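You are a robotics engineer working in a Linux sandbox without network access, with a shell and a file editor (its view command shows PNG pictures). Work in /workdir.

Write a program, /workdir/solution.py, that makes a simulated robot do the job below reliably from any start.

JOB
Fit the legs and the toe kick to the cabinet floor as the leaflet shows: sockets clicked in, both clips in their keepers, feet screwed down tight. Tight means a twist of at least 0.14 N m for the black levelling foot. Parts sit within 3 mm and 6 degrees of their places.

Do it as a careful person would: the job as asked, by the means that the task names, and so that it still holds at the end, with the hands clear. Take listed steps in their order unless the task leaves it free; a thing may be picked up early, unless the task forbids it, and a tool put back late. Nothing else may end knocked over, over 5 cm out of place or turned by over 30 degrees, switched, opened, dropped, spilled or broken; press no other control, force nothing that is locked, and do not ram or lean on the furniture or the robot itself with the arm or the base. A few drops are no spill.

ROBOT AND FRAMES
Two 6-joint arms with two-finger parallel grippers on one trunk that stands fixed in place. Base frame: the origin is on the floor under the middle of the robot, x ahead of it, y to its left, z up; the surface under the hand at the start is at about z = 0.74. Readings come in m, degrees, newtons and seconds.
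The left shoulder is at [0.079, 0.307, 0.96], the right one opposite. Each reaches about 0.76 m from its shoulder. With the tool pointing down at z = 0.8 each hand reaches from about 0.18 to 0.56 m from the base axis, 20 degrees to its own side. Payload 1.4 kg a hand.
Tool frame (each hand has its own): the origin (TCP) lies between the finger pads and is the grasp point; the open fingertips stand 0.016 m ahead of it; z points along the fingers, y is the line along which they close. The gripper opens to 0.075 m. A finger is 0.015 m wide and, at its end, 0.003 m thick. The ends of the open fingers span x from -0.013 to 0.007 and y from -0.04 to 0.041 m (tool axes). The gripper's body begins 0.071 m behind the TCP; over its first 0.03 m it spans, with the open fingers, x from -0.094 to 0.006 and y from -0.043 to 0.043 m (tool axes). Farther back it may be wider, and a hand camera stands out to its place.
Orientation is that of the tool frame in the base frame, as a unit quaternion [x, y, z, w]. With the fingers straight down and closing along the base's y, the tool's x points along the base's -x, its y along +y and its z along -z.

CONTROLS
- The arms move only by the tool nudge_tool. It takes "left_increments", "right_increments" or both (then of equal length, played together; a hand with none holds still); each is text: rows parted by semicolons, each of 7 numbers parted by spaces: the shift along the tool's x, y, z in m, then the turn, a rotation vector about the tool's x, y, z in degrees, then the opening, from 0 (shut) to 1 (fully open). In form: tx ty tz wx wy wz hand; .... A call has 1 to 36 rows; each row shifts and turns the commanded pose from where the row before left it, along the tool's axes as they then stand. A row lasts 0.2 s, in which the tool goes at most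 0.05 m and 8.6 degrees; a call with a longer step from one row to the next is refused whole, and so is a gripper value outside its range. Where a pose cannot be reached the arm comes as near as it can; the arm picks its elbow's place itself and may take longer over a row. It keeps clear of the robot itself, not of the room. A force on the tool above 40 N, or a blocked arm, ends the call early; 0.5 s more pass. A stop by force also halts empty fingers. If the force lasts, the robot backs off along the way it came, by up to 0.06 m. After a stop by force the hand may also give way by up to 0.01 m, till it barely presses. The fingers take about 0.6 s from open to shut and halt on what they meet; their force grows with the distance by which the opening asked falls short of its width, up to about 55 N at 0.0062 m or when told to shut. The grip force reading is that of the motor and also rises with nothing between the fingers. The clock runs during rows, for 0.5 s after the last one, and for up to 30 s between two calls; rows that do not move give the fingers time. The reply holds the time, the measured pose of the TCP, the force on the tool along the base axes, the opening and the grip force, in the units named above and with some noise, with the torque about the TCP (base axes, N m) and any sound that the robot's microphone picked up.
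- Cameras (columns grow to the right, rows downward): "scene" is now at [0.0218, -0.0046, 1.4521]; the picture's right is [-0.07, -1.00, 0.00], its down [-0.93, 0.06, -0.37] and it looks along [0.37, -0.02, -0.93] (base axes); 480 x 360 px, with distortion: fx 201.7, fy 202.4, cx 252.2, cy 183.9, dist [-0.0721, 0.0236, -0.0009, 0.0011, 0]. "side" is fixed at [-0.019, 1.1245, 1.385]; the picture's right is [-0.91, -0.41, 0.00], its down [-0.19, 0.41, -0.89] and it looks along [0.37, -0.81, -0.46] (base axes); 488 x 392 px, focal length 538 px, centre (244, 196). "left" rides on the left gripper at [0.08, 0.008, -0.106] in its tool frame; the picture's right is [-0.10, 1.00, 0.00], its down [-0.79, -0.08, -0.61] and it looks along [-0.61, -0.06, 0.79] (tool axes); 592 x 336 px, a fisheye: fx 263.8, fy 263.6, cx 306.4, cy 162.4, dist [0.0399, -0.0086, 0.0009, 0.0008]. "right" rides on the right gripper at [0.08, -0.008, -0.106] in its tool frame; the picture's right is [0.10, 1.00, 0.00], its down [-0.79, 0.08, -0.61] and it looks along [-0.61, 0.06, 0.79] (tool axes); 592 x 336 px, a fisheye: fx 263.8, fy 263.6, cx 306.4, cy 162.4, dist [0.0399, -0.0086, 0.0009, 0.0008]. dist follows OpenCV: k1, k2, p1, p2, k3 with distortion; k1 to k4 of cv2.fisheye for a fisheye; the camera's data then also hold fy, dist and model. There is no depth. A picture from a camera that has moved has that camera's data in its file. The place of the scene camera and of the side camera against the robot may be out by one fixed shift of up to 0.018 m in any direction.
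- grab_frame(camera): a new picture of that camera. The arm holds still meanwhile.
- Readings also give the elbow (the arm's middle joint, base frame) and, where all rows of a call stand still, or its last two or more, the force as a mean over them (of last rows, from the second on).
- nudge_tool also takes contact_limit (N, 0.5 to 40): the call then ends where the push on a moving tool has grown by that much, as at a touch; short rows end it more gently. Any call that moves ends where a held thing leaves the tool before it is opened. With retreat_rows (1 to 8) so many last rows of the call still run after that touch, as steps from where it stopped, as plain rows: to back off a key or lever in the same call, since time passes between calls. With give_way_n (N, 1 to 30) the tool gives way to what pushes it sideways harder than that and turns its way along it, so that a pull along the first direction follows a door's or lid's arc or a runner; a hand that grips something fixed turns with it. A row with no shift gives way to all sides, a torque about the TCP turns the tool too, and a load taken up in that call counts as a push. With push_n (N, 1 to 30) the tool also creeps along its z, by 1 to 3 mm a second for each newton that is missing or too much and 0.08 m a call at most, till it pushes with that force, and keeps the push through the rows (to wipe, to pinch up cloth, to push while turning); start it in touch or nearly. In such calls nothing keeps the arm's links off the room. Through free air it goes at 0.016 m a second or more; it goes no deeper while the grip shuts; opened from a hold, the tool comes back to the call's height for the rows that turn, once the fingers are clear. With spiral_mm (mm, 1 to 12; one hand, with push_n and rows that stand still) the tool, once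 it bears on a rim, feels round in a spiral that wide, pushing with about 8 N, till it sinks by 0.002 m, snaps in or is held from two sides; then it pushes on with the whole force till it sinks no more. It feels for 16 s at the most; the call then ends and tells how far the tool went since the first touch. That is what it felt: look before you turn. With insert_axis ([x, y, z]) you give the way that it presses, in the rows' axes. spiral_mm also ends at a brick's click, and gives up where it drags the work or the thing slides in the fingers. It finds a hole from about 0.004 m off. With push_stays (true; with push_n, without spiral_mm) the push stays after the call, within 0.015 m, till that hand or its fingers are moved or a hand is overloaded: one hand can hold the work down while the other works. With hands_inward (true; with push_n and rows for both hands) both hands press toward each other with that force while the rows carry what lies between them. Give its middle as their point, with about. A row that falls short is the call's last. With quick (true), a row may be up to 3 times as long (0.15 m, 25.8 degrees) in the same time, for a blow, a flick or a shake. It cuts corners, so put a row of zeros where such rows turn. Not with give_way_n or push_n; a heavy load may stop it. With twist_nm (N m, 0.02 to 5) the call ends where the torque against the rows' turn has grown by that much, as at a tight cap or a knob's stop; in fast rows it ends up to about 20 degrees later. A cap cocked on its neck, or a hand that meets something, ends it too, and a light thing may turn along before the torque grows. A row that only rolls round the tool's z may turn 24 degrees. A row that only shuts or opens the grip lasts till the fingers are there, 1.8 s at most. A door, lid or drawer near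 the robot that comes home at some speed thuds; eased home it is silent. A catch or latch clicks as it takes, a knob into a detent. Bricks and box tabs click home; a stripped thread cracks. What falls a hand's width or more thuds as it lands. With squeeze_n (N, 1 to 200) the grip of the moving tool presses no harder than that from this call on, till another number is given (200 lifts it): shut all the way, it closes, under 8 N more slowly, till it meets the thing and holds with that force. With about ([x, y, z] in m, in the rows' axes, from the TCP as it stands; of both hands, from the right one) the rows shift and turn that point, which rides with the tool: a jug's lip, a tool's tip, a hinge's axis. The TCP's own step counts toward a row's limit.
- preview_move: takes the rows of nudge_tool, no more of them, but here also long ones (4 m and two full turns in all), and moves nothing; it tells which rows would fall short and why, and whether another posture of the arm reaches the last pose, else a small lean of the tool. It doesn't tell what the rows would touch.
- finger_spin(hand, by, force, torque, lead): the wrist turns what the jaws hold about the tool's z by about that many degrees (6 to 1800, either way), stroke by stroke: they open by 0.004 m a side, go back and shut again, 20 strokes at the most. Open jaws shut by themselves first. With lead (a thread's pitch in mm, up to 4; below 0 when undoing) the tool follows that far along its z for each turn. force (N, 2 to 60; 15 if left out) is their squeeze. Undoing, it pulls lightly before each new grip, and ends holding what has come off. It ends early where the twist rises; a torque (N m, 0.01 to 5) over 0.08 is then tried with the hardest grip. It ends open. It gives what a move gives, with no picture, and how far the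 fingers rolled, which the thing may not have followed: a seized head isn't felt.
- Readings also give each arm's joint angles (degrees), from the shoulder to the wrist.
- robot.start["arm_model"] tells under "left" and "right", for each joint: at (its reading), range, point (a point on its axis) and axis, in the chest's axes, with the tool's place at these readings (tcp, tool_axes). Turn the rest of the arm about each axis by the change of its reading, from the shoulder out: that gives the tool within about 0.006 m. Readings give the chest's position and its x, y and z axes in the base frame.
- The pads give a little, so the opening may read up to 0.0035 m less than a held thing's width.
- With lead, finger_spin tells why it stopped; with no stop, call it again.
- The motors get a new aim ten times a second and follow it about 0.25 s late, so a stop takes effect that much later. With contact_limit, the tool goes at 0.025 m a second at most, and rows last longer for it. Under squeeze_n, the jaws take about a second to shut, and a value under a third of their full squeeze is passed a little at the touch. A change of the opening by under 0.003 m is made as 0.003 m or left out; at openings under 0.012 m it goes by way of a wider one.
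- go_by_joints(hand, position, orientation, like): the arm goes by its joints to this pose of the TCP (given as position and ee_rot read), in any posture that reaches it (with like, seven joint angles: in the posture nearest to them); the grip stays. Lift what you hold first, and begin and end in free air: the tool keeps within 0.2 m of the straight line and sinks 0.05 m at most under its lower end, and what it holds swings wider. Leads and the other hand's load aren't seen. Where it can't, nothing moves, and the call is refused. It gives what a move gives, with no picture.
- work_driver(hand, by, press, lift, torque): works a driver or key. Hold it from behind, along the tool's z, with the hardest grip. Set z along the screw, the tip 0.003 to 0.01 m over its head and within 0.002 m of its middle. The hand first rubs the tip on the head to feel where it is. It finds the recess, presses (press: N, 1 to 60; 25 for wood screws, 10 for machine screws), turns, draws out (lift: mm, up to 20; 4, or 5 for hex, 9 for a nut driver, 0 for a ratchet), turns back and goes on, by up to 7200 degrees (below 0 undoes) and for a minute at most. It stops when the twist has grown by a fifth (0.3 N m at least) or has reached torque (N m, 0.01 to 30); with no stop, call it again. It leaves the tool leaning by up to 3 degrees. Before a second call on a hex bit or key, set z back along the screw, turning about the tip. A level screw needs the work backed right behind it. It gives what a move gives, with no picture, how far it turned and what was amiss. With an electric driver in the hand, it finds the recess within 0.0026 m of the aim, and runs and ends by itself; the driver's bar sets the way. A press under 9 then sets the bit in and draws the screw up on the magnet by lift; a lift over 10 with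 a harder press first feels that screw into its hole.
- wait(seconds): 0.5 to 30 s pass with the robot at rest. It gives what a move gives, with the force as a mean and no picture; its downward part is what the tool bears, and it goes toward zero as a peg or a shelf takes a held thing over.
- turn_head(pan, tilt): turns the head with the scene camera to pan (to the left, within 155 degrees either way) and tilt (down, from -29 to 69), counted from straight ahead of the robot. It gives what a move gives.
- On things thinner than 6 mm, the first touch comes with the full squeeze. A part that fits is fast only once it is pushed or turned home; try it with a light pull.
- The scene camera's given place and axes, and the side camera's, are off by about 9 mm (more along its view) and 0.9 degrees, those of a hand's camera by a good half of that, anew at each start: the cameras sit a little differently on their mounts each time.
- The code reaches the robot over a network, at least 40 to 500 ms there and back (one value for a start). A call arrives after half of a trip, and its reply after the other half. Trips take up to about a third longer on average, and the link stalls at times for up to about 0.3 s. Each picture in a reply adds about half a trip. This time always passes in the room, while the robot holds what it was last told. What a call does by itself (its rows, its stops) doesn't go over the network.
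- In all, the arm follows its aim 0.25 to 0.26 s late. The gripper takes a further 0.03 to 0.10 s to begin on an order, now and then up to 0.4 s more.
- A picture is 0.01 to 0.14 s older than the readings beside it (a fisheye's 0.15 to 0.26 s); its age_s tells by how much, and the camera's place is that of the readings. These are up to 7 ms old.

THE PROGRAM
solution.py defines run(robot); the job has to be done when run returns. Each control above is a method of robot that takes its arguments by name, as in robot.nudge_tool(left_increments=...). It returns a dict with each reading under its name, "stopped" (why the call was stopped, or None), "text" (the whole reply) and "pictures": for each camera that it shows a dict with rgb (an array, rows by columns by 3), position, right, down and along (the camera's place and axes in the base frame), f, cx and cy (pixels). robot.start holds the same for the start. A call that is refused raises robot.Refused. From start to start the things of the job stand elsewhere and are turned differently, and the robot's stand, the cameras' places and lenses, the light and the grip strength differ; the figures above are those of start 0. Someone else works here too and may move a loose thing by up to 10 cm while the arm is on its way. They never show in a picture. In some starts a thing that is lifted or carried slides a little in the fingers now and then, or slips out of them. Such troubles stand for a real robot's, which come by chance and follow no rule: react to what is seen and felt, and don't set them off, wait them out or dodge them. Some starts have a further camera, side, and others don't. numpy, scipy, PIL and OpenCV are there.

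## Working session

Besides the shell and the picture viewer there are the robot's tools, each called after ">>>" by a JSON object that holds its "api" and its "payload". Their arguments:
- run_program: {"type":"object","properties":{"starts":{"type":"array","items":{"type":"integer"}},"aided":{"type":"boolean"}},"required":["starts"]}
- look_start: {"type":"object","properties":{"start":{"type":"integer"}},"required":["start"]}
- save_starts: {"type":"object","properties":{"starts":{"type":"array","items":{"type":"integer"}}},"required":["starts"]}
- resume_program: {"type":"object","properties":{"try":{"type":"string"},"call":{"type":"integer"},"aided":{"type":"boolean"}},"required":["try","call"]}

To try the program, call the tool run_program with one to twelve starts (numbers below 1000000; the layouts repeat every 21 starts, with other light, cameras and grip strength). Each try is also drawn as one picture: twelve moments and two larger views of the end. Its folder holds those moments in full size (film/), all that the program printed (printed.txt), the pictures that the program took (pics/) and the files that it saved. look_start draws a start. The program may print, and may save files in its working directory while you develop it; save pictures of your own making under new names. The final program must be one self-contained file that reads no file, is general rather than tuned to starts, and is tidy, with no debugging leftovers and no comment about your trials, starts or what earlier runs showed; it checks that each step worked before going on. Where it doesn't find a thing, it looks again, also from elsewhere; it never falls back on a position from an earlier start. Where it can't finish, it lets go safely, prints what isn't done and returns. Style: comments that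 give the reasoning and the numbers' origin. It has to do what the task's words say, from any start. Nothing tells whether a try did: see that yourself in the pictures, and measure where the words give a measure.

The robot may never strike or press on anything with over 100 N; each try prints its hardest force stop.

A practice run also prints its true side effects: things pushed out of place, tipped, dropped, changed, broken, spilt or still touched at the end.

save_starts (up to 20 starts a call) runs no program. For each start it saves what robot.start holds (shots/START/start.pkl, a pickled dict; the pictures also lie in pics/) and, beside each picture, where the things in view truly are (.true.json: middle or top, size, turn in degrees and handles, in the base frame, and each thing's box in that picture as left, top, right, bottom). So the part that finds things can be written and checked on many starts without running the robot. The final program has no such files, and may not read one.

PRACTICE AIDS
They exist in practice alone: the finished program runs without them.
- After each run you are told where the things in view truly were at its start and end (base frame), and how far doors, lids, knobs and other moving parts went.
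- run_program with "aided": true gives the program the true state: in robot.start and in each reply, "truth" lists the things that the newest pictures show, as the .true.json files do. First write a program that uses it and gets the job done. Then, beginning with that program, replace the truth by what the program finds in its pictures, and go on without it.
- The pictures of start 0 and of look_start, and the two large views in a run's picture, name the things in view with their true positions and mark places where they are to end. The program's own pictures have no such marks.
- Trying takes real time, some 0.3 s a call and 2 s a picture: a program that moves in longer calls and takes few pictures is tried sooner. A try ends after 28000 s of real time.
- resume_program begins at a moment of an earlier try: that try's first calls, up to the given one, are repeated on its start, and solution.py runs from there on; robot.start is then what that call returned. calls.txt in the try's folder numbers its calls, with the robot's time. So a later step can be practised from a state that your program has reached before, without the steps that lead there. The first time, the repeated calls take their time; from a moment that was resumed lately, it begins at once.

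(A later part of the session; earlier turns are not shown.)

```bash
cd /workdir; sed -n 1,340p src/p9_job.py
```

```text
# ---------------------------------------------------------------------------------- handling

class Handler(Planner):
    """Taking, carrying and putting down."""

    def approach(self, plan):
        """Hover, look and plan anew, until a picture from right above bears the plan out.
        If something hides the part from there, a picture from the side has to do."""
        above, proofs = None, []
        for loyalty in (1, 2, 3, 5, 8, 8, 8, 8):
            move = plan()
            self.intent, thing = (move, loyalty), move.thing
            distance, angle = gap(move.arm.pose, move.hover)
            count = len(self.loose(thing.kind))
            if above is None or distance > 0.02 or angle > 20:
                move.arm.travel(move.hover, FULL_OPENING)
                above = self.picture(move.arm.name)
                self.see_panel(above)
                self.review(above, thing)
            elif thing.seen_in in (above.number, *proofs):
                self.intent = None
                return move
            else:
                above = None
                for view in self.views(thing.middle, 0.12, thing, count=1):
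                    self.review(view, thing)
                    proofs.append(view.number)
            if len(self.loose(thing.kind)) < count and thing.kind in self.missing():
                self.last_loss = thing.middle
                raise Trouble(f"a {thing.kind.name} is no longer where it was")
        raise Trouble(f"no good view of a {thing.kind.name}")

    def close_on(self, move):
        """Go down from the hover and shut the fingers. By how much the tool missed its pose."""
        arm, thing = move.arm, move.thing
        obstacles = Obstacles(self.heights([thing]))
        # As wide as the things around allow; the robot judges its way by the present opening.
        openings = np.minimum(move.width + GAPE * np.array([2.5, 2, 1.5, 1]), FULL_OPENING)
        opening = max(openings, key=lambda w: min(3, arm.clearance(move.pick[None], w, obstacles)[0]))
        arm.send([], opening, rest=2)
        # The tool rests up to a centimetre off its aim, so it settles before the tips pass the top.
        arm.settle(move.raised(move.top + 0.006), within=0.002, degrees=2, tries=3)
        # Fingers that stop too wide have caught a socket's plate or a holder, and try higher up.
        for height in (0, 0.003):
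            arm.settle(move.raised(height), within=0.0015, degrees=1.5, tries=4)
            missed = untwist(inverse(move.pick) @ arm.pose)
            arm.send([], 0, rest=2, squeeze_n=200)
            excess = arm.width - move.width + 0.0015
            if abs(excess) < 0.005:
                return missed
            if excess < 0 or height:
                raise Trouble(f"the fingers closed to {arm.width:.3f} m on the {thing.kind.name}")
            arm.send([], opening, rest=3)

    def grasp(self, move, lift=HOVER):
        arm, thing, missed = move.arm, move.thing, self.close_on(move)
        arm.load_from = thing.pose
        # The pads centre the part and square it up, but leave it free to turn about their line.
        thing.holder, thing.X = arm, inverse(move.pick @ twist(missed * [1, 0, 1, 0, 1, 0])) @ thing.pose
        arm.load_width, arm.load_as_taken = move.width, thing.X
        thing.cov = spread_in(spread((1.5, 0.7, 1.5), (1.5, 2, 3)), shift(-PAD) @ thing.X)
        if thing.kind is BOARDS:
            # From within its own plane the camera cannot tell the board's height and slope.
            thing.cov = spread_in(spread((0.5, 0.7, 0.5), (0.7, 0.2, 2)), shift(-PAD) @ thing.X)
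        arm.follow([shift(h * lift * UP) @ arm.pose for h in (0.2, 0.5, 1)], rest=0)

    def watch(self, thing):
        """Measure panel and held part in one picture; the part may have slid in the fingers."""
        view = self.picture(thing.holder.name)
        panel_seen = self.see_panel(view)
        slacks = [spread(0.2, 0.15), spread((0.2, 1, 0.2), (3, 0.2, 3))] if thing.kind is BOARDS else \
            [spread((0.5, 0.3, 0.5), (0.5, 1, 0.5)), spread((4, 1, 4), (3, 12, 3))]
        if not self.see(view, thing, *(spread_in(slack, shift(-PAD) @ thing.X) for slack in slacks)):
            raise Trouble(f"the {thing.kind.name} is not in the fingers as it should be")
        return panel_seen

    def holding_at(self, thing, target):
        """The tool's pose, near its present one, that brings its load to a target."""
        tools = target @ thing.kind.alike @ inverse(thing.X)
        return min(tools, key=lambda M: gap(M, thing.holder.pose)[1])

    def let_go(self, thing, holder):
        arm = thing.holder
        arm.send([], arm.load_width + GAPE, rest=3)
        thing.hand_to(holder)
        thing.cov = thing.cov + spread(1.5, 1.5)
        self.withdraw(arm)

    def withdraw(self, arm):
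        """Straight up, or as far up as the arm reaches."""
        arm.send([arm.as_read(shift(h * UP) @ arm.pose) for h in (0.01, 0.025, HOVER)], rest=2)

    def lower(self, thing, most):
        """Go down in small steps until the thing is felt to stand."""
        arm, borne = thing.holder, []
        for _ in range(int(most / 0.002)):
            arm.send([shift(-0.002 * UP) @ arm.aim], rest=2)
            borne.append(arm.force[2])
            # The first step only turns the joints' friction round.
            if borne[-1] > min(borne[1:], default=np.inf) + (7 if thing.kind is BOARDS else 4):
                return

    def set_down(self, move):
        arm, thing, height = move.arm, move.thing, 0.008
        arm.travel(shift(0.025 * UP) @ move.place)
        try:
            self.watch(thing)
        except Trouble:
            # How it hangs is not known then, so the feeling for the table starts higher up.
            height = 0.025
        arm.settle(shift(height * UP) @ self.holding_at(thing, move.target), thing.tip, 0.003, 2, tries=2)
        self.lower(thing, height + 0.014)
        self.let_go(thing, None)

    def draw_nearer(self, drag):
        arm, thing = drag.arm, drag.thing
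        if drag.width:
            self.close_on(drag)
            arm.anchor(arm.pose)
        else:
            arm.send([], 0, rest=2)
            arm.settle(drag.raised(drag.top + 0.006), FINGERTIP, 0.0015, 2, tries=4)
            arm.anchor(drag.raised(drag.top + 0.006))
        # A hook bears down a little, or it would ride up over the part's wall.
        arm.work(FINGERTIP, [(pose, -1.5 * UP * (not drag.width)) for pose in drag.track], rest=2)
        # Should the part stay where it is, the next try will be another.
        arm.mishaps.append(drag.pick)
        arm.send([], drag.width + GAPE * (drag.width > 0), rest=3)
        self.withdraw(arm)
        # It may have tipped or stayed behind, so it is found anew.
        self.things.remove(thing)
        self.last_loss = thing.middle + drag.way
        for view in self.views(self.last_loss, 0.12, count=1):
            self.review(view)

    def put_aside(self, thing):
        """A closer look may replace a thing by a new entry, so it is known by kind and place."""
        def plan():
            if not self.loose(thing.kind):
                raise Trouble(f"the {thing.kind.name} is not there")
            return self.plan_aside(min(self.loose(thing.kind), key=lambda t: norm(t.middle - thing.middle)))

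        self.carry_out(self.approach(plan))

    def carry_out(self, move):
        if isinstance(move, Drag):
            return self.draw_nearer(move)
        self.grasp(move)
        if move.final:
            move.arm.travel(shift((move.thing.kind.stroke + 0.025) * UP) @ move.place)
        else:
            self.set_down(move)

    def bring(self, kind, seat):
        """Take a part and carry it over its seat, if need be putting it down on the way."""
        for _ in range(7):
            other = next((thing for thing in self.loose()
                          if thing.kind is not kind and self.lies_on(thing, kind, self.panel @ seat)), None)
            if other:
                self.put_aside(other)
                continue
            self.search(lambda: [kind] * (not self.loose(kind)))
            move = self.approach(lambda: self.plan(kind, self.panel @ seat))
            self.carry_out(move)
            if move.final:
                return move.thing
        raise Trouble(f"the {kind.name} cannot be brought to its seat")

    def endangered(self, thing):
        """Whether a part is out of reach, or will be once others are fitted, and can be fetched now."""
        if thing.kind not in (LEGS, CLIPS, FEET) or self.access(thing, self.heights_when_fitted(thing)).costs.min() \
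                < min(self.access(thing).costs.min() + 3, 99):
            return False
        try:
            return bool(self.plan_aside(thing))
        except Trouble:
            return False

    def gather(self):
        for _ in range(6):
            thing = next(filter(self.endangered, self.loose()), None)
            if thing is None:
                return
            self.put_aside(thing)

    # -- moving the panel

    def draw_panel(self, way):
        """Clear the way, then pull with a hand on each near socket, so that it does not turn."""
        self.panel_track = shift(np.outer((0, 1), way)) @ self.panel
        room = np.zeros(MAP_SHAPE, np.float32)
        for pose in self.panel_track:
            stamp(room, PANEL_ROOM, pose)
        for _ in self.things[:]:
            thing = next((t for t in self.loose() if room[cells(carry(t.pose, t.kind.points))].any()), None)
            if thing:
                self.put_aside(thing)
        self.panel_track = ()
        sockets = sorted((t for t in self.things if t.kind is SOCKETS and t.done), key=lambda t: t.middle[0])
        for arm in self.arms.values():
            arm.park()
        for arm in self.arms.values():
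            socket = max(sockets[:2], key=lambda t: arm.side * t.middle[1])
            access = Access([arm], SOCKETS, socket.pose, Obstacles(self.heights([socket])))
            move = self.cheapest([Move([arm], socket, access, access, access.costs + SOCKETS.costs)], [],
                                 "no hand can pull the panel")
            arm.follow(arm.route(move.hover, FULL_OPENING), FULL_OPENING, rest=2)
            self.see_panel(self.picture(arm.name))
            self.close_on(move)
            arm.anchor(arm.pose)
        holds = {arm: arm.pose for arm in self.arms.values()}
        # It slides at about 10 N; the hands take turns, 6 mm at a time.
        for share in np.linspace(0, 1, 2 + int(norm(way) / 0.006)):
            for arm, hold in holds.items():
                arm.work(PAD, [(shift(share * way) @ hold, 5 * unit(way))], rest=0)
        moved = np.mean([carry(arm.pose, PAD) - carry(hold, PAD) for arm, hold in holds.items()], 0)
        for arm, hold in holds.items():
            arm.work(PAD, [(shift(moved) @ hold, 0 * UP)])
        for arm in holds:
            arm.send([], FULL_OPENING, rest=3)
            self.withdraw(arm)
        self.panel_moved(moved)

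    def push_panel(self, way):
        """Push it away with the flat of the shut fingers, on the middle of its near edge."""
        across = self.panel[:3, 1] * np.sign(self.panel[0, 1])
        edge = self.panel[:3, 3] - 0.124 * unit(way) / (unit(way) @ across) - 0.012 * UP
        poses = hand_pose(edge, np.degrees(np.arctan2(across[1], across[0])) + [90, -90], 0) @ shift(-2 * PAD)
        arm, pose = max(itertools.product(self.arms.values(), poses), key=lambda choice: joint_room(
            choice[0].joints_at(shift(np.outer((0, 1), way)) @ choice[1])).min())
        back = shift(-0.015 * unit(way))
        arm.travel(shift(HOVER * UP) @ back @ pose, FULL_OPENING)
        self.see_panel(self.picture(arm.name))
        arm.send([], 0, rest=2, squeeze_n=200)
        arm.settle(back @ pose, within=0.002, degrees=2, tries=3)
        arm.anchor(back @ pose)
        arm.work(PAD, [(pose, force * unit(way)) for force in (0, 3, 6)]
                 + [(shift(s * way) @ pose, 9 * unit(way)) for s in np.linspace(0, 1, 2 + int(norm(way) / 0.004))])
        moved = carry(arm.pose, 2 * PAD) - carry(pose, 2 * PAD)
        arm.work(PAD, [(shift(moved) @ M @ pose, 0 * UP) for M in (LEVEL, back)])
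        self.withdraw(arm)
        self.panel_moved(moved)

    def panel_moved(self, moved):
        self.calibration.panel = shift(moved * [1, 1, 0]) @ self.calibration.panel
        self.calibration.loosen_panel(6, 2)
        self.inspect_panel()


# ----------------------------------------------------------------------------------- fitting

# Of the foot's thread, from its fall per turn.
PITCH = 0.0025
# N m as read. The joints' friction may make up half of it, which leaves well over 0.14.
TIGHT = 0.45
# The opening in which the fingers pass round the foot's disc.
ROUND_THE_FOOT = 0.064


class Sweep:
    """The longest clockwise turn about a seat's axis that an arm can make with a grasp."""

    STEP = 7.5

    def __init__(self, arm, seat, grasp, obstacles):
        self.arm, self.seat, self.grasp = arm, seat, grasp
        self.tip = inverse(grasp)[:3, 3]
        headings = -np.arange(0, 720, self.STEP)
        tools = self.pose(headings, 0)
        free = np.minimum(*(joint_room(arm.joints_at(self.pose(headings, h))) for h in (0, 0.04))) > 4
        free[free] = arm.clearance(tools[free], ROUND_THE_FOOT, obstacles) >= 2
        runs = [list(run) for ok, run in itertools.groupby(range(len(free)), free.__getitem__) if ok]
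        self.headings = headings[max(runs, key=len, default=[0])]
        # Strokes for the thread's 3.6 turns, and a leaning tool is less exact.
        self.cost = 1300 / (np.ptp(self.headings) + 1) + ((180 - tilt(grasp)) / 25) ** 2 + 2 * arm.parked

    def pose(self, heading, height):
        return shift(height * UP) @ self.arm.scene.panel @ self.seat @ rot(2, heading) @ self.grasp

    def way(self, start, end):
        return np.linspace(start, end, 2 + int(abs(end - start) / self.STEP))

    def reached(self):
        """The heading at which the tool is now."""
        middle = self.headings.mean()
        return middle + np.degrees(untwist(self.arm.pose @ inverse(self.pose(middle, 0)))[5])


class Fitter(Handler):
    """The leaflet's steps. A seat is a pose in the panel's frame."""

    def line_up(self, thing, target, height, within, degrees=1.0):
        """Bring a held part to a height over a target in the panel's frame."""
        arm = thing.holder
        if not self.watch(thing):
            raise Trouble("the panel is not where it was")
        goal = self.holding_at(thing, self.panel @ target)
        slid = norm(carry(thing.X, thing.kind.shape.middle) - carry(arm.load_as_taken, thing.kind.shape.middle))
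        if joint_room(arm.joints_at(goal)) < -1.5 or slid > 0.012 or tilt(inverse(arm.load_as_taken) @ thing.X) > 15:
            raise Trouble(f"as the {thing.kind.name} sits in the fingers, it cannot be fitted")
        arm.settle(shift(height * UP) @ goal, thing.tip, within, degrees, tries=5)
        arm.anchor(shift(height * UP) @ goal)
        return goal

    def enter(self, thing, seat, stirs, depth=0.009):
        """Get a part's tip into the mouth of its seat, and to some depth."""
        arm, stroke = thing.holder, thing.kind.stroke
        self.line_up(thing, seat, stroke + 0.007, 0.002)
        # A camera measures worst along its view, so later tries go a little short and long.
        sight = unit(carry(inverse(self.panel @ seat) @ arm.pose, CAMERA_PLACE) * [1, 1, 0])
        for offset, stir in zip(mm(0, 0, 1.5, -1.5, -1.5, 1.5), itertools.cycle(stirs)):
            goal = self.line_up(thing, seat @ shift(offset * sight), stroke + 0.0025, 0.0008)

            def at(depth):
                return shift((stroke - depth) * UP) @ goal

            # The tip rests on the rim and is pushed sideways all round, under a load that eases
            # and grows again: at some moment it slides, and drops in. Stir is that push in N.
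            k = np.arange(28 * (stir > 0))
            down, side = np.interp(k, (0, 17, 27), (7, 2, 7)), np.interp(k, (0, 6, 21, 27), (0.4, 1, 0.9, 0.3)) * stir
            circling = [(at(0), (s * np.cos(a), s * np.sin(a), -f)) for a, s, f in zip(np.radians(60) * k, side, down)]
            arm.work(thing.tip, [(at(0), 0 * UP), (at(0.0015), 0 * UP)] + circling
                     + [(at(depth * share), -3 * UP) for share in (1 / 3, 2 / 3, 1)])
            # Under a push the links bend, unseen by the motors, by a millimetre for each 4 N.
            if max(arm.force[2] - 3, 0) / 4000 - arm.off(at(depth), thing.tip)[2] < min(0.0045, depth / 2):
                return goal
            arm.work(thing.tip, [(at(-h), 0 * UP) for h in (0, 0.003, 0.006)])
        raise Trouble(f"the {thing.kind.name} does not find its seat")

    def push_home(self, thing, goal, force):
        """Press ever harder until a snap is heard or the force is reached, then ease off."""
        arm, depth = thing.holder, thing.kind.stroke - 0.009
        moves = [(shift(h * UP) @ goal, -3 * UP) for h in np.linspace(depth, 0, 2 + int(depth / 0.006))]
        reached = 3
        for asked in range(min(force, 18), 55, 6):
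            reply = arm.work(thing.tip, moves + [(goal, -f * UP) for f in np.arange(reached, asked + 1, 3)])
            moves, reached = [], asked
            if self.snapped or reply["short"] or arm.force[2] > force:
```

```bash
cd /workdir; sed -n 340,660p src/p9_job.py
```

```text
            if self.snapped or reply["short"] or arm.force[2] > force:
                break
        arm.work(thing.tip, [(goal, -f * UP) for f in np.linspace(reached, 2, 5)])

    def fit_socket(self, seat):
        socket = self.bring(SOCKETS, seat)
        self.snapped = False
        self.push_home(socket, self.enter(socket, seat, (0, 3.5)), 33)
        if not self.snapped:
            raise Trouble("the socket does not click in")
        self.let_go(socket, self.calibration)

    def fit_leg(self, seat):
        leg = self.bring(LEGS, seat)
        self.snapped = False
        self.push_home(leg, self.enter(leg, seat, (0,)), 9)
        self.let_go(leg, self.calibration)

    def fit_board(self, seat):
        """Nothing guides the board, so it is put down by sight, measured, and set again until
        its keepers stand under the tongues' places; these have 1.5 mm of play."""
        for _ in range(6):
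            board = self.in_seat(BOARDS, seat) or self.place_board(seat)
            self.measure_board(board)
            # Along the board a clip can make up for more by turning, and a fitted one proves it right.
            limits = [[0.003] * 2 if self.in_seat(CLIPS, X) else [0.0022, 0.0015] for X in self.seats(CLIPS)]
            if (self.keeper_errors(board, seat) < limits).all():
                return
            board.hand_to(None)
        raise Trouble("the toe kick does not come to stand in its place")

    def keeper_errors(self, board, seat):
        """How far each keeper is from its place, along the board and across it."""
        return np.abs(carry(inverse(self.panel) @ board.pose, KEEPERS) - carry(seat, KEEPERS))[:, :2]

    def place_board(self, seat):
        near = any(gap(t.pose, self.panel @ seat)[0] < 0.02 and gap(t.pose, self.panel @ seat)[1] < 6
                   for t in self.loose(BOARDS))
        if near:
            # Lifted only a little, it may even have a clip in a keeper.
            move = self.approach(lambda: self.plan(BOARDS, self.panel @ seat))
            self.grasp(move, 0.008)
        board = move.thing if near else self.bring(BOARDS, seat)
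        for clip in self.things:
            clip.done &= clip.kind is not CLIPS
        self.line_up(board, seat, 0.005 if near else 0.008, 0.002)
        arm, goal = board.holder, self.line_up(board, seat, 0.005, 0.0012, 0.5)
        self.lower(board, 0.02)
        # Each landing is a millimetre off at random. The motors tell by how much, so the board
        # hops until one is good.
        for _ in range(14):
            if (self.keeper_errors(board, seat) < (0.0012, 0.0007)).all():
                break
            aim = arm.nudged(0.6 * arm.off(goal, board.tip) * [1, 1, 0, 0, 0, 1], board.tip)
            arm.send([shift(0.011 * UP) @ arm.aim, *(shift(h * UP) @ aim for h in mm(11, 11, 7, 3, 0))], rest=2)
        self.let_go(board, self.calibration)
        return board

    def fit_clip(self, seat):
        """Slide the ring down its leg; if the tongue lands on the keeper's rim, turn a little."""
        board, clip = self.in_seat(BOARDS, self.seats(BOARDS)[0]), self.bring(CLIPS, seat)
        x, y, _ = min(carry(inverse(seat) @ board.X, KEEPERS), key=norm)
        arm, goal = clip.holder, self.enter(clip, seat @ rot(2, np.clip(np.degrees(x / -y), -2, 2)), (2.5,))
        # Only a board that has stayed in its place has the tongue in its keeper.
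        board.done = False
        arm.work(clip.tip, [(shift(h * UP) @ goal, -UP) for h in (0.045, 0.035, 0.025, 0.017)], rest=0)
        for turn in (0, 2, -2, 4, -4):
            turned = goal @ clip.X @ rot(2, turn) @ inverse(clip.X)
            arm.work(clip.tip, [(shift(h * UP) @ turned, -f * UP)
                                for h, f in ((0.015, 0), (0.011, 1), (0.008, 1), (0.005, 1), (0.002, 2), (0, 3))], rest=2)
            if -arm.off(goal, clip.tip)[2] < 0.004:
                return self.let_go(clip, self.calibration)
            arm.work(clip.tip, [(shift(h * UP) @ turned, 0 * UP) for h in (0.01, 0.016)])
        raise Trouble("the clip's tongue does not go into its keeper")

    def fit_foot(self, seat):
        """Stand the stud in the leg, where it sinks 5 mm before it meets the thread."""
        foot = self.bring(FEET, seat)
        self.enter(foot, seat, (2.5,), 0.005)
        foot.holder.send([shift(0.001 * UP) @ foot.holder.aim])
        self.let_go(foot, self.calibration)
        foot.X = seat @ shift((FEET.stroke - 0.005) * UP)

    # -- screwing

    def screw_down(self, foot, seat):
        """Turn the foot down stroke by stroke, with the arm and grasp that sweep farthest."""
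        obstacles = Obstacles(self.heights([foot]))
        sweep = min((Sweep(arm, seat, grasp, obstacles) for arm in self.arms.values()
                     for grasp in FEET.grasps[tilt(FEET.grasps) > 125]), key=lambda sweep: sweep.cost)
        arm, first, height = sweep.arm, sweep.headings[0], (foot.X - seat)[2, 3]
        if len(sweep.headings) < 3:
            raise Trouble("no hand can turn the foot")
        arm.travel(sweep.pose(first, 0.04), FULL_OPENING)
        view = self.picture(arm.name)
        if not self.measure(foot, view) or norm((foot.X - seat)[:2, 3]) > 0.006:
            self.check(foot, seat @ shift(height * UP), 0.006, 12)
        arm.settle(sweep.pose(first, height + 0.018), sweep.tip, 0.002, 2, tries=2)
        unseen = 360
        for _ in range(int(2400 / np.ptp(sweep.headings))):
            arm.settle(sweep.pose(first, height), sweep.tip, tries=3)
            if unseen > 180:
                # A look now and then tells whether the thread draws the foot down as it should.
                height, unseen = self.foot_height(foot, sweep, height), 0
                arm.settle(sweep.pose(first, height), sweep.tip, tries=2)
            arm.anchor(sweep.pose(first, height))
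            tight, now, height = self.stroke(sweep, height)
            if tight:
                height = self.foot_height(foot, sweep, height)
                self.withdraw(arm)
                if height > 0.0025:
                    raise Trouble("the foot jams before it is down")
                return
            arm.work(sweep.tip, [(sweep.pose(p, height), 0 * UP) for p in sweep.way(now, first)])
            unseen += first - now
        raise Trouble("the foot does not come tight")

    def foot_height(self, foot, sweep, expected):
        """How far the foot stands above its seat, seen from between the open fingers."""
        foot.X, foot.cov = sweep.seat @ shift(expected * UP), spread((1.5, 1.5, 0.5), (0.5, 0.5, 0))
        self.measure(foot, self.picture(sweep.arm.name))
        return max(0, (foot.X - sweep.seat)[2, 3])

    def stroke(self, sweep, height):
        """Grip, turn and open. Whether the foot came tight, and the heading and height reached."""
        arm, first, now = sweep.arm, sweep.headings[0], sweep.headings[0]

        def sunk(heading):
            return max(0, height - (first - heading) / 360 * PITCH)

        def turn(headings, push, **options):
            return arm.work(sweep.tip, [(sweep.pose(p, sunk(p)), -push * UP) for p in headings], **options)

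        def tighten():
            """Against the thread's end each further degree adds about 0.1 N m."""
            for more in np.arange(1.5, 14, 1.5):
                turn([now - more], 1, rest=2, squeeze_n=28)
                if arm.torque[2] > TIGHT and arm.send([], rest=3) and arm.torque[2] > TIGHT:
                    return True
            return False

        # The thread ends abruptly. The pads, squeezing 14 N, slip at about 0.5 N m and so spare
        # it; the stop on twist, which friction can also set off, keeps the slipping short.
        arm.send([], 0, rest=2, squeeze_n=14)
        tight = False
        for limit in (0.07, 0.14, 0.25):
            if abs(arm.width - FEET.widths[0]) > 0.005:
                break
            stopped = turn(sweep.way(now, sweep.headings[-1]), 2, twist_nm=limit)["short"]
            now = sweep.reached()
            tight = (stopped or arm.torque[2] > 0.2) and tighten()
            now = sweep.reached()
            if tight or not stopped:
                break
            arm.send([], rest=1, squeeze_n=14)
        # The fingers open while they still twist, so that nothing turns the foot back.
        arm.send([], ROUND_THE_FOOT, rest=3)
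        return tight, now, sunk(now)

    # -- checking

    def in_seat(self, kind, seat):
        return next((thing for thing in self.things if thing.kind is kind and thing.holder is self.calibration
                     and norm((thing.X - seat)[:2, 3]) < 0.04), None)

    def measure(self, thing, view):
        """Measure a fitted part against the panel."""
        return self.see_panel(view) and self.see(view, thing, spread(1, 1), spread(4, 6), least=0.45)

    def check(self, thing, seat, within, degrees):
        """See that a part is in its place; if it is not, it counts as loose again."""
        def pictures():
            # The hand that has just let go sees it from above, unless the board is in the way.
            for arm in self.arms.values():
                if norm(arm.pose[:3, 3] - thing.middle) < 0.1 and thing.kind is not CLIPS:
                    yield self.picture(arm.name)
            yield from self.views(thing.middle, 0.09, thing)

        seen = 0
        for view in pictures():
            if self.measure(thing, view):
                X = min(inverse(seat) @ thing.X @ thing.kind.alike, key=lambda X: gap(X, LEVEL)[1])
                angle = tilt(X) if thing.kind in (LEGS, FEET) else gap(X, LEVEL)[1]
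                # Seen from above, a height is only half as sure as a place.
                off = (carry(X, thing.kind.shape.middle) - thing.kind.shape.middle) * [1, 1, 0.6]
                if norm(off) < within and angle < degrees:
                    return
                seen += 1
        thing.hand_to(None)
        if not seen:
            self.things.remove(thing)
        raise Trouble(f"the {thing.kind.name} is not in its place")

    def measure_board(self, board):
        """Look across both ends of the board."""
        for end in carry(self.panel, mm((-150, -85, 30), (150, -85, 30))):
            if not any(self.see_standing(view, board) for view in self.views(end, 0.1, count=2, facing=self.panel[:3, 1])):
                self.things.remove(board)
                raise Trouble("the toe kick is not where it was put")


# --------------------------------------------------------------------------------------- job

class Job(Fitter):
    def open_steps(self):
        """The seats whose part is not yet fitted and checked, in the leaflet's order. Far seats
        come first, as the hand has to lean over the near ones to reach them."""
        return [(kind, seat) for kind in LEAFLET_ORDER
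                for seat in sorted(self.seats(kind), key=lambda X: -(self.panel @ X)[0, 3])
                if not getattr(self.in_seat(kind, seat), "done", False)]

    def prepare(self):
        self.inspect()
        self.search(self.missing)
        self.gather()

    def make_reachable(self):
        """Fingers can only hold the toe kick upright, and so they reach less far than for the rest."""
        for _ in range(3):
            way = self.panel_way()
            if way is None:
                return
            self.draw_panel(way)

    def restore_panel(self):
        """Put the panel back; it stops 15 mm short, as the leaflet may stand right behind."""
        for _ in range(3):
            way = (self.panel_start - self.panel)[:3, 3] * [1, 1, 0]
            if way[0] < 0.03:
                return
            self.push_panel(way - 0.015 * unit(way))
        raise Trouble("the panel does not go back to its place")

    def step(self, kind, seat):
        # The panel lies loose and creeps a little under each push.
        self.calibration.loosen_panel(0.5, 0.1)
        if kind is LEGS and not any(thing.kind is LEGS and thing.done for thing in self.things):
            self.make_reachable()
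        if kind is BOARDS or self.in_seat(kind, seat) is None:
            {SOCKETS: self.fit_socket, LEGS: self.fit_leg, BOARDS: self.fit_board,
             CLIPS: self.fit_clip, FEET: self.fit_foot}[kind](seat)
        thing = self.in_seat(kind, seat)
        if kind is FEET:
            self.screw_down(thing, seat)
        elif kind is not BOARDS:
            # The job allows 3 mm and 6 degrees. A socket that has clicked can be nowhere else.
            self.check(thing, seat, *((0.005, 8) if kind is SOCKETS else (0.0027, 5.5)))
        if kind not in (BOARDS, CLIPS):
            thing.X = seat
        thing.done = True

    def recover(self):
        """Open empty hands before they move, and take stock before a held part is put down."""
        for arm in self.arms.values():
            if arm.load is None and not arm.opening:
                arm.send([], max(arm.width + GAPE, 0.04), rest=3)
        # With the long board a hand cannot get out of the head's view.
        if all(thing.holder not in self.arms.values() for thing in self.things if thing.kind is BOARDS):
            self.look_round()
        for arm in self.arms.values():
            if arm.load:
                self.set_down(self.plan_aside(arm.load))

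    def attempt(self, action, *arguments):
        """Whether an action goes through. Whatever stops it, the hands must stay in control."""
        try:
            action(*arguments)
            return True
        except Exception as trouble:
            self.note(trouble)
            return False

    def note(self, trouble):
        print(f"Setback: {trouble}.")
        self.intent = None
        for arm in self.arms.values():
            if not arm.parked:
                arm.mishaps.append(arm.pose)

    def work(self):
        """Go on with the first open step; after a mishap take stock and try again."""
        self.panel_start = self.panel
        setbacks, fewest, in_order = 0, np.inf, self.attempt(self.prepare)
        while self.open_steps() and setbacks < 10:
            setbacks += 1
            if len(self.open_steps()) < fewest:
                setbacks, fewest = 0, len(self.open_steps())
                for arm in self.arms.values():
                    arm.mishaps.clear()
            in_order = (in_order or self.attempt(self.recover)) and self.attempt(self.step, *self.open_steps()[0])
        if not self.open_steps() and not any(self.attempt(self.restore_panel) for _ in range(2)):
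            print("Not done: the panel lies nearer to the robot than it did.")

    def clear_away(self, arm):
        """What is still held is stood on whatever lies under it, never dropped."""
        if arm.load:
            self.lower(arm.load, 0.3)
            self.let_go(arm.load, None)
        elif not arm.parked:
            arm.send([], max(arm.width, arm.opening, 0.064), rest=3)
            arm.send([shift(0.03 * UP) @ arm.read_pose])
        arm.park()

    def finish(self):
        if any(arm.load for arm in self.arms.values()):
            self.attempt(self.recover)
        for arm in self.arms.values():
            if not any(self.attempt(self.clear_away, arm) for _ in range(3)):
                print(f"Not done: the {arm.name} hand is not back at the robot's side.")
        for kind, seat in self.open_steps():
            print(f"Not done: the {kind.name} at {np.round(seat[:2, 3], 3)} m from the panel's middle.")


def run(robot):
    job = Job(robot)
    # What the head does not make out straight ahead, it may when turned.
    if not any(job.attempt(job.begin, pan) for pan in (0, 15, -15)):
        print("Not done: anything, as the table could not be made out.")
        return
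    job.work()
    job.finish()
```

```bash
cd /workdir; cat src/p6_arm.py src/p7_survey.py
```

```text
# -------------------------------------------------------------------------------------- arms

# N m per radian, from the joints' deflection under known loads.
STIFFNESS = np.array([330, 330, 370, 13.5, 13, 8])


class Arm:
    """One arm. Aim is the pose last commanded and read_pose the one that the motors tell;
    pose is where the tool truly is, as far as the calibration knows."""

    def __init__(self, name, scene):
        self.name, self.side, self.scene = name, SIDES[name], scene
        self.read(scene.robot.start)
        self.aim, self.opening, self.lead = self.read_pose, FULL_OPENING, np.zeros(6)
        self.mount = inverse(self.read_pose) @ camera_pose(scene.robot.start["pictures"][name])
        self.load_width, self.load_as_taken, self.load_from, self.mishaps = 0, LEVEL, LEVEL, []

    def read(self, reply):
        def value(key):
            return np.array(reply[f"{self.name}_{key}"], float)

        self.read_pose = shift(value("position"))
        self.read_pose[:3, :3] = Rotation.from_quat(value("ee_rot")).as_matrix()
        q, s = value("joint angles"), self.side
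        self.joints = np.array([-s * q[0], q[1], q[3], q[4], s * (q[5] - 90), s * q[6]])
        self.width, self.force = float(value("gripper_width")), value("force")
        self.torque = value("ft_torque")

    @property
    def pose(self):
        return self.scene.calibration.correction(self.name, self.joints) @ self.read_pose

    def joints_at(self, M):
        """The joint readings at which the tool truly is at M."""
        calibration = self.scene.calibration
        return joints_for(self.side, inverse(calibration.base(self.name)) @ M) - calibration.offsets(self.name)

    def pose_at(self, q):
        calibration = self.scene.calibration
        return calibration.base(self.name) @ tool_at(self.side, q + calibration.offsets(self.name))

    def call(self, control, **arguments):
        reply = getattr(self.scene.robot, control)(**arguments)
        for arm in self.scene.arms.values():
            arm.read(reply)
        self.scene.snapped |= "snap" in reply["text"]
        return reply

    def send(self, aims, opening=None, rest=0, **options):
        """Command these poses in turn, then some rows of rest. The reply's "short" tells
        whether the call ended early."""
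        self.opening = self.opening if opening is None else min(opening, FULL_OPENING)
        steps, last = [], self.aim
        for aim in aims:
            distance, angle = gap(last, aim)
            # A row may go 0.05 m and 8.6 degrees.
            for pose in between(last, aim, 1 + int(max(distance / 0.04, angle / 8))):
                steps.append(untwist(inverse(last) @ pose))
                last = pose
        steps += [np.zeros(6)] * rest
        for k in range(0, len(steps), 36):
            rows = "; ".join("%.5f %.5f %.5f %.3f %.3f %.3f %.4f"
                             % (*d[:3], *np.degrees(d[3:]), self.opening / FULL_OPENING)
                             for d in steps[k:k + 36])
            reply = self.call("nudge_tool", **{self.name + "_increments": rows}, **options)
            reply["short"] = bool(reply["stopped"]) or "out of reach" in reply["text"]
            if reply["short"]:
                last = self.read_pose
                break
        self.aim = last
        thing = self.load
        if thing and not self.opening and (self.width < self.load_width - 0.008 or "left the tool" in reply["text"]):
            self.scene.things.remove(thing)
            self.scene.last_loss = self.pose[:3, 3]
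            raise Trouble(f"the {thing.kind.name} slipped out of the fingers")
        return reply

    def as_read(self, M):
        return inverse(self.scene.calibration.correction(self.name, self.joints_at(M))) @ M

    def follow(self, poses, opening=None, rest=1):
        """Go through true poses in free air."""
        reply = self.send([self.as_read(M) for M in poses], opening, rest)
        if reply["short"]:
            raise Trouble(f"the {self.name} arm was stopped on its way: {reply['stopped'] or 'out of reach'}")

    def off(self, goal, point):
        """What is missing to a goal: the shift of a point of the tool, and the turn (base axes)."""
        pose = self.pose
        return np.r_[carry(goal, point) - carry(pose, point), untwist(goal @ inverse(pose))[3:]]

    def nudged(self, motion, point):
        """The aim after such a motion."""
        centre = carry(self.aim, point)
        return shift(centre) @ twist(motion) @ shift(-centre) @ self.aim

    def settle(self, goal, point=PAD, within=0.001, degrees=1.0, tries=6):
        """Friction leaves the tool millimetres from its aim: move the aim until it is there.
        Each try backs off by more than every joint's friction and comes again the same way,
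        so that the friction is the same each time."""
        for _ in range(tries):
            off = self.off(goal, point)
            if norm(off[:2]) < within and abs(off[2]) < 0.0015 and np.degrees(norm(off[3:])) < degrees:
                return
            aim = self.nudged(off, point)
            away = tool_at(self.side, joints_for(self.side, shift(0.007 * UP) @ aim) + [0.5, 0, 0, 0, -1.4, 1.5])
            reply = self.send([away, away, *between(away, aim, 2)], rest=1)
            if reply["stopped"]:
                raise Trouble(f"the {self.name} hand has met something")
            if reply["short"]:
                return

    def anchor(self, pose):
        """Note how far the aim has to lead, against friction and weight, to be at this true pose."""
        self.lead = joints_for(self.side, self.aim) - self.joints_at(pose)

    def bent(self, pose, point, force, torque=(0, 0, 0)):
        """The aim at which the soft joints, held at a true pose, exert a force at a point of the
        tool and a torque (base axes)."""
        q = self.joints_at(pose)
        bend = jacobian(self.side, q, point).T @ np.r_[force, torque] / STIFFNESS
        return tool_at(self.side, q + self.lead + np.degrees(bend))

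    def work(self, point, moves, opening=None, rest=1, **options):
        """Go through true poses, each with the loads that the tool is to exert there."""
        return self.send([self.bent(pose, point, *loads) for pose, *loads in moves], opening, rest, **options)

    def shyness(self, tools):
        """What has gone wrong once is likely to go wrong again if it is done the same way."""
        return sum(2 * (norm((tools - M)[..., :3, 3]) < 0.08) * (norm((tools - M)[..., :3, :3]).max(-1) < 0.35)
                   for M in self.mishaps)

    # -- finding a way

    @property
    def load(self):
        return next((thing for thing in self.scene.things if thing.holder is self), None)

    def points(self, opening):
        """Points of the hand and of what it holds, in the tool frame."""
        if self.load is None:
            return hand_points(opening, self.side)
        return np.vstack([hand_points(self.width, self.side), carry(self.load.X, self.load.kind.points)])

    def clearance(self, tools, opening, obstacles):
        """The level of clearance that the empty hand has at each of these poses."""
        hand = hand_points(opening, self.side)
        # The robot keeps clear of its platform by its own readings, not by the truth.
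        x, _, z = carry(tool_at(self.side, self.joints_at(tools)), hand).T
        edge, _, top = PLATFORM.points.max(0)
        return obstacles.level(carry(tools, hand), 0.001) * ~((x < edge + 0.001) & (z < top)).any(0)

    def route(self, goal, opening):
        """A way up and out of the present pose, across by the joints, and down to the goal."""
        obstacles = Obstacles(self.scene.heights())
        points = np.vstack([self.points(opening), self.points(self.opening)])

        def ways_out(M):
            outward = unit((M[:3, 3] - shoulder(self.side)) * [1, 1, 0])
            for up, out in itertools.product((0, 0.025, 0.05, 0.08, 0.12, 0.17, 0.23),
                                             (0, -0.04, -0.09, -0.15, 0.04, 0.09)):
                way = np.array(between(M, shift(up * UP + out * outward) @ M, 6 if up or out else 1))
                q = self.joints_at(way)
                # Straight up nothing can be in the way.
                if joint_room(q).min() > min(1, joint_room(self.joints_at(M)) - 0.01) and (
                        not out or obstacles.level(carry(way, points), 0.004).min() >= 2):
                    yield up + 1.5 * abs(out), list(way), q[-1]

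        pairs = sorted(itertools.product(ways_out(self.pose), list(ways_out(goal))),
                       key=lambda pair: pair[0][0] + pair[1][0])
        # Where the wrist's range lets the tool rise no farther, the shoulder can swing it higher.
        for (margin, level), swing in itertools.product(((0.025, 5), (0.012, 3)), (0, 14, 28)):
            for (_, up, first), (_, down, last) in pairs:
                stops = [first, *(q - [0, swing, 0, 0, 0, 0] for q in (first, last)), last]
                legs = [self.pose_at(np.linspace(a, b, 2 + int(np.abs(b - a).max() / 2)))
                        for a, b in zip(stops, stops[1:])]
                if all(obstacles.level(carry(leg, points), margin).min() >= level
                       for leg in (legs[1][[0, -1]], legs[1][::4], np.vstack(legs))):
                    return thinned([self.pose, *up, *np.vstack(legs), *down[::-1], goal])
        raise Trouble(f"no free way for the {self.name} hand")

    def travel(self, goal, opening=None):
        """Go to a pose in free air; the other arm gets out of the way first."""
        for other in self.scene.arms.values():
            if other is not self and gap(goal, self.home)[0] > 0.01:
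                other.park()
        opening = self.opening if opening is None else opening
        self.follow(self.route(goal, opening), opening, rest=2)

    @property
    def home(self):
        """Beside the robot, out of the head camera's view of the table."""
        return hand_pose((0.16, 0.52 * self.side, 1.0), 60 * self.side, 0)

    @property
    def parked(self):
        return gap(self.pose, self.home)[0] < 0.04

    def park(self):
        if not self.parked:
            self.travel(self.home)

    def view_points(self, point, distance, obstacles):
        """Poses at which the tool points at a place from a distance, with their costs and rolls.
        That puts the place into the half of the picture that the fingers leave free."""
        headings, pitches, nearer = (a.ravel() for a in np.meshgrid(
            np.arange(-180, 180, 15), np.arange(-20, 61, 10), (0, 0.05, 0.1, 0.16)))
        poses = hand_pose(point, headings, pitches) @ shift(np.outer(distance + nearer, -UP))
        q = self.joints_at(poses)
        cost = (pitches / 40) ** 2 + 12 * nearer + np.abs(q[:, 4]) / 60 + np.abs(q[:, 5]) / 200
        fit = np.flatnonzero(joint_room(q) > 6)
        fit = fit[obstacles.level(carry(poses[fit], self.points(FULL_OPENING)), 0.03) == 5]
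        return poses[fit], cost[fit], q[fit, 5]


def thinned(poses):
    """As few of the poses as keep the steps within a row's length; corners stay."""
    kept = [poses[0]]
    for before, pose, after in zip(poses, poses[1:], poses[2:]):
        distance, angle = gap(kept[-1], after)
        so_far, on = pose[:3, 3] - kept[-1][:3, 3], after[:3, 3] - pose[:3, 3]
        if distance > 0.035 or angle > 7.5 or (min(norm(so_far), norm(on)) > 0.001
                                               and unit(so_far) @ unit(on) < 0.8):
            kept.append(pose)
    return kept[1:] + [poses[-1]]


# ------------------------------------------------------------------------------------ survey

class Survey(Scene):
    """The scene together with the arms that go and look at it."""

    def __init__(self, robot):
        super().__init__(robot)
        self.arms = {name: Arm(name, self) for name in SIDES}

    def views(self, point, distance, thing=None, count=3, facing=0 * UP):
        """Hand pictures of a place, each from another side, the best first: from where the
        others hide little of a given thing, and along or against a given direction."""
        obstacles, choices, eyes = Obstacles(self.heights()), [], []
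        for arm in self.arms.values():
            poses, costs, _ = arm.view_points(point, distance, obstacles)
            for k in np.argsort(costs)[:40 * (arm.load is None)]:
                eye = carry(poses[k], CAMERA_PLACE)
                hidden = 0 if thing is None else 1 - self.unhidden(shift(eye), thing, self.standing([thing])).mean()
                askew = norm(np.cross(unit((eye - point) * [1, 1, 0]), facing))
                choices.append((costs[k] + 6 * hidden + 2 * askew + 0.6 * arm.parked, eye, arm, poses[k]))
        for _, eye, arm, pose in sorted(choices, key=lambda choice: choice[0]):
            if count and all(norm(eye - used) > 0.08 for used in eyes):
                eyes.append(eye)
                try:
                    arm.travel(pose, FULL_OPENING)
                except Trouble:
                    if len(eyes) > 3:
                        raise
                    continue
                count -= 1
                view = self.picture(arm.name)
                self.see_panel(view)
                yield view

    def overview(self):
        for arm in self.arms.values():
            arm.park()
        return self.picture("scene")

    def begin(self, pan):
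        self.calibration, self.things = Calibration(), []
        # The hands start well above the table and go outward and back from there.
        for arm in self.arms.values():
            ends = joints_for(arm.side, np.array([arm.aim, arm.home]))
            arm.follow(thinned(tool_at(arm.side, np.linspace(*ends, 30))))
        self.robot.turn_head(pan=pan, tilt=62)
        view = self.picture("scene")
        self.see_platform(view)
        self.map_mat(view)
        self.find_panel(view)
        self.map_fixtures(view)
        for arm in self.arms.values():
            self.calibrate(arm)
        # Now that the hands have placed the panel, the head's picture can be placed by it.
        view.pose = self.calibration.camera(view)
        self.map_mat(view)
        self.find(view, (BOARDS,), 2)
        self.find(view, SMALL_KINDS, 2)
        self.map_fixtures(view)

    def calibrate(self, arm):
        """Views of the panel with the wrist turned three ways sort out the joints' errors."""
        for roll in (0, 70, -70):
            poses, costs, rolls = arm.view_points(self.panel[:3, 3] + mm(-30, 60 * arm.side, 0), 0.19,
                                                  Obstacles(self.heights()))
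            arm.travel(poses[np.argmin(costs + np.abs(rolls - roll) / 15)])
            view = self.picture(arm.name)
            self.see_fingers(view)
            self.see_panel(view)

    def inspect(self):
        """Take a closer look at what only the head has seen, from the right to the left."""
        for _ in range(14):
            rough = [t for t in self.loose() if t.seen_from > 0.6 and t.kind is not BOARDS]
            if not rough:
                return
            thing = min(rough, key=lambda t: t.middle[1])
            near = [t.middle for t in rough if norm(t.middle - thing.middle) < 0.16]
            for view in self.views(np.mean(near, 0), 0.16, count=1):
                self.review(view)
            thing.seen_from = min(thing.seen_from, 0.59)

    def look_round(self):
        """See from the head what has changed on the table."""
        view = self.overview()
        if not self.see_panel(view):
            self.find_panel(view)
            self.inspect_panel()
        self.things = [t for t in self.things if t.holder is not None or not self.has_left(view, t)]
        if BOARDS in self.missing():
            self.find(view, (BOARDS,), 2)
        self.find(view, SMALL_KINDS, 2)
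        self.inspect()

    def inspect_panel(self):
        for _ in self.views(self.panel[:3, 3], 0.19, count=2):
            pass

    def search(self, wanting):
        """Go over the table with the hand cameras for as long as some kinds are wanting."""
        places = [p for p in grid((220, 660), (-480, 480), (750, 750), 240) if self.mat[cells(p)]]
        for point in [self.last_loss] + sorted(places, key=lambda p: norm(p - self.last_loss)):
            for view in self.views(point, 0.14, count=1) if wanting() else ():
                self.review(view)
                if BOARDS in wanting():
                    self.find(view, (BOARDS,), 0.6)
```

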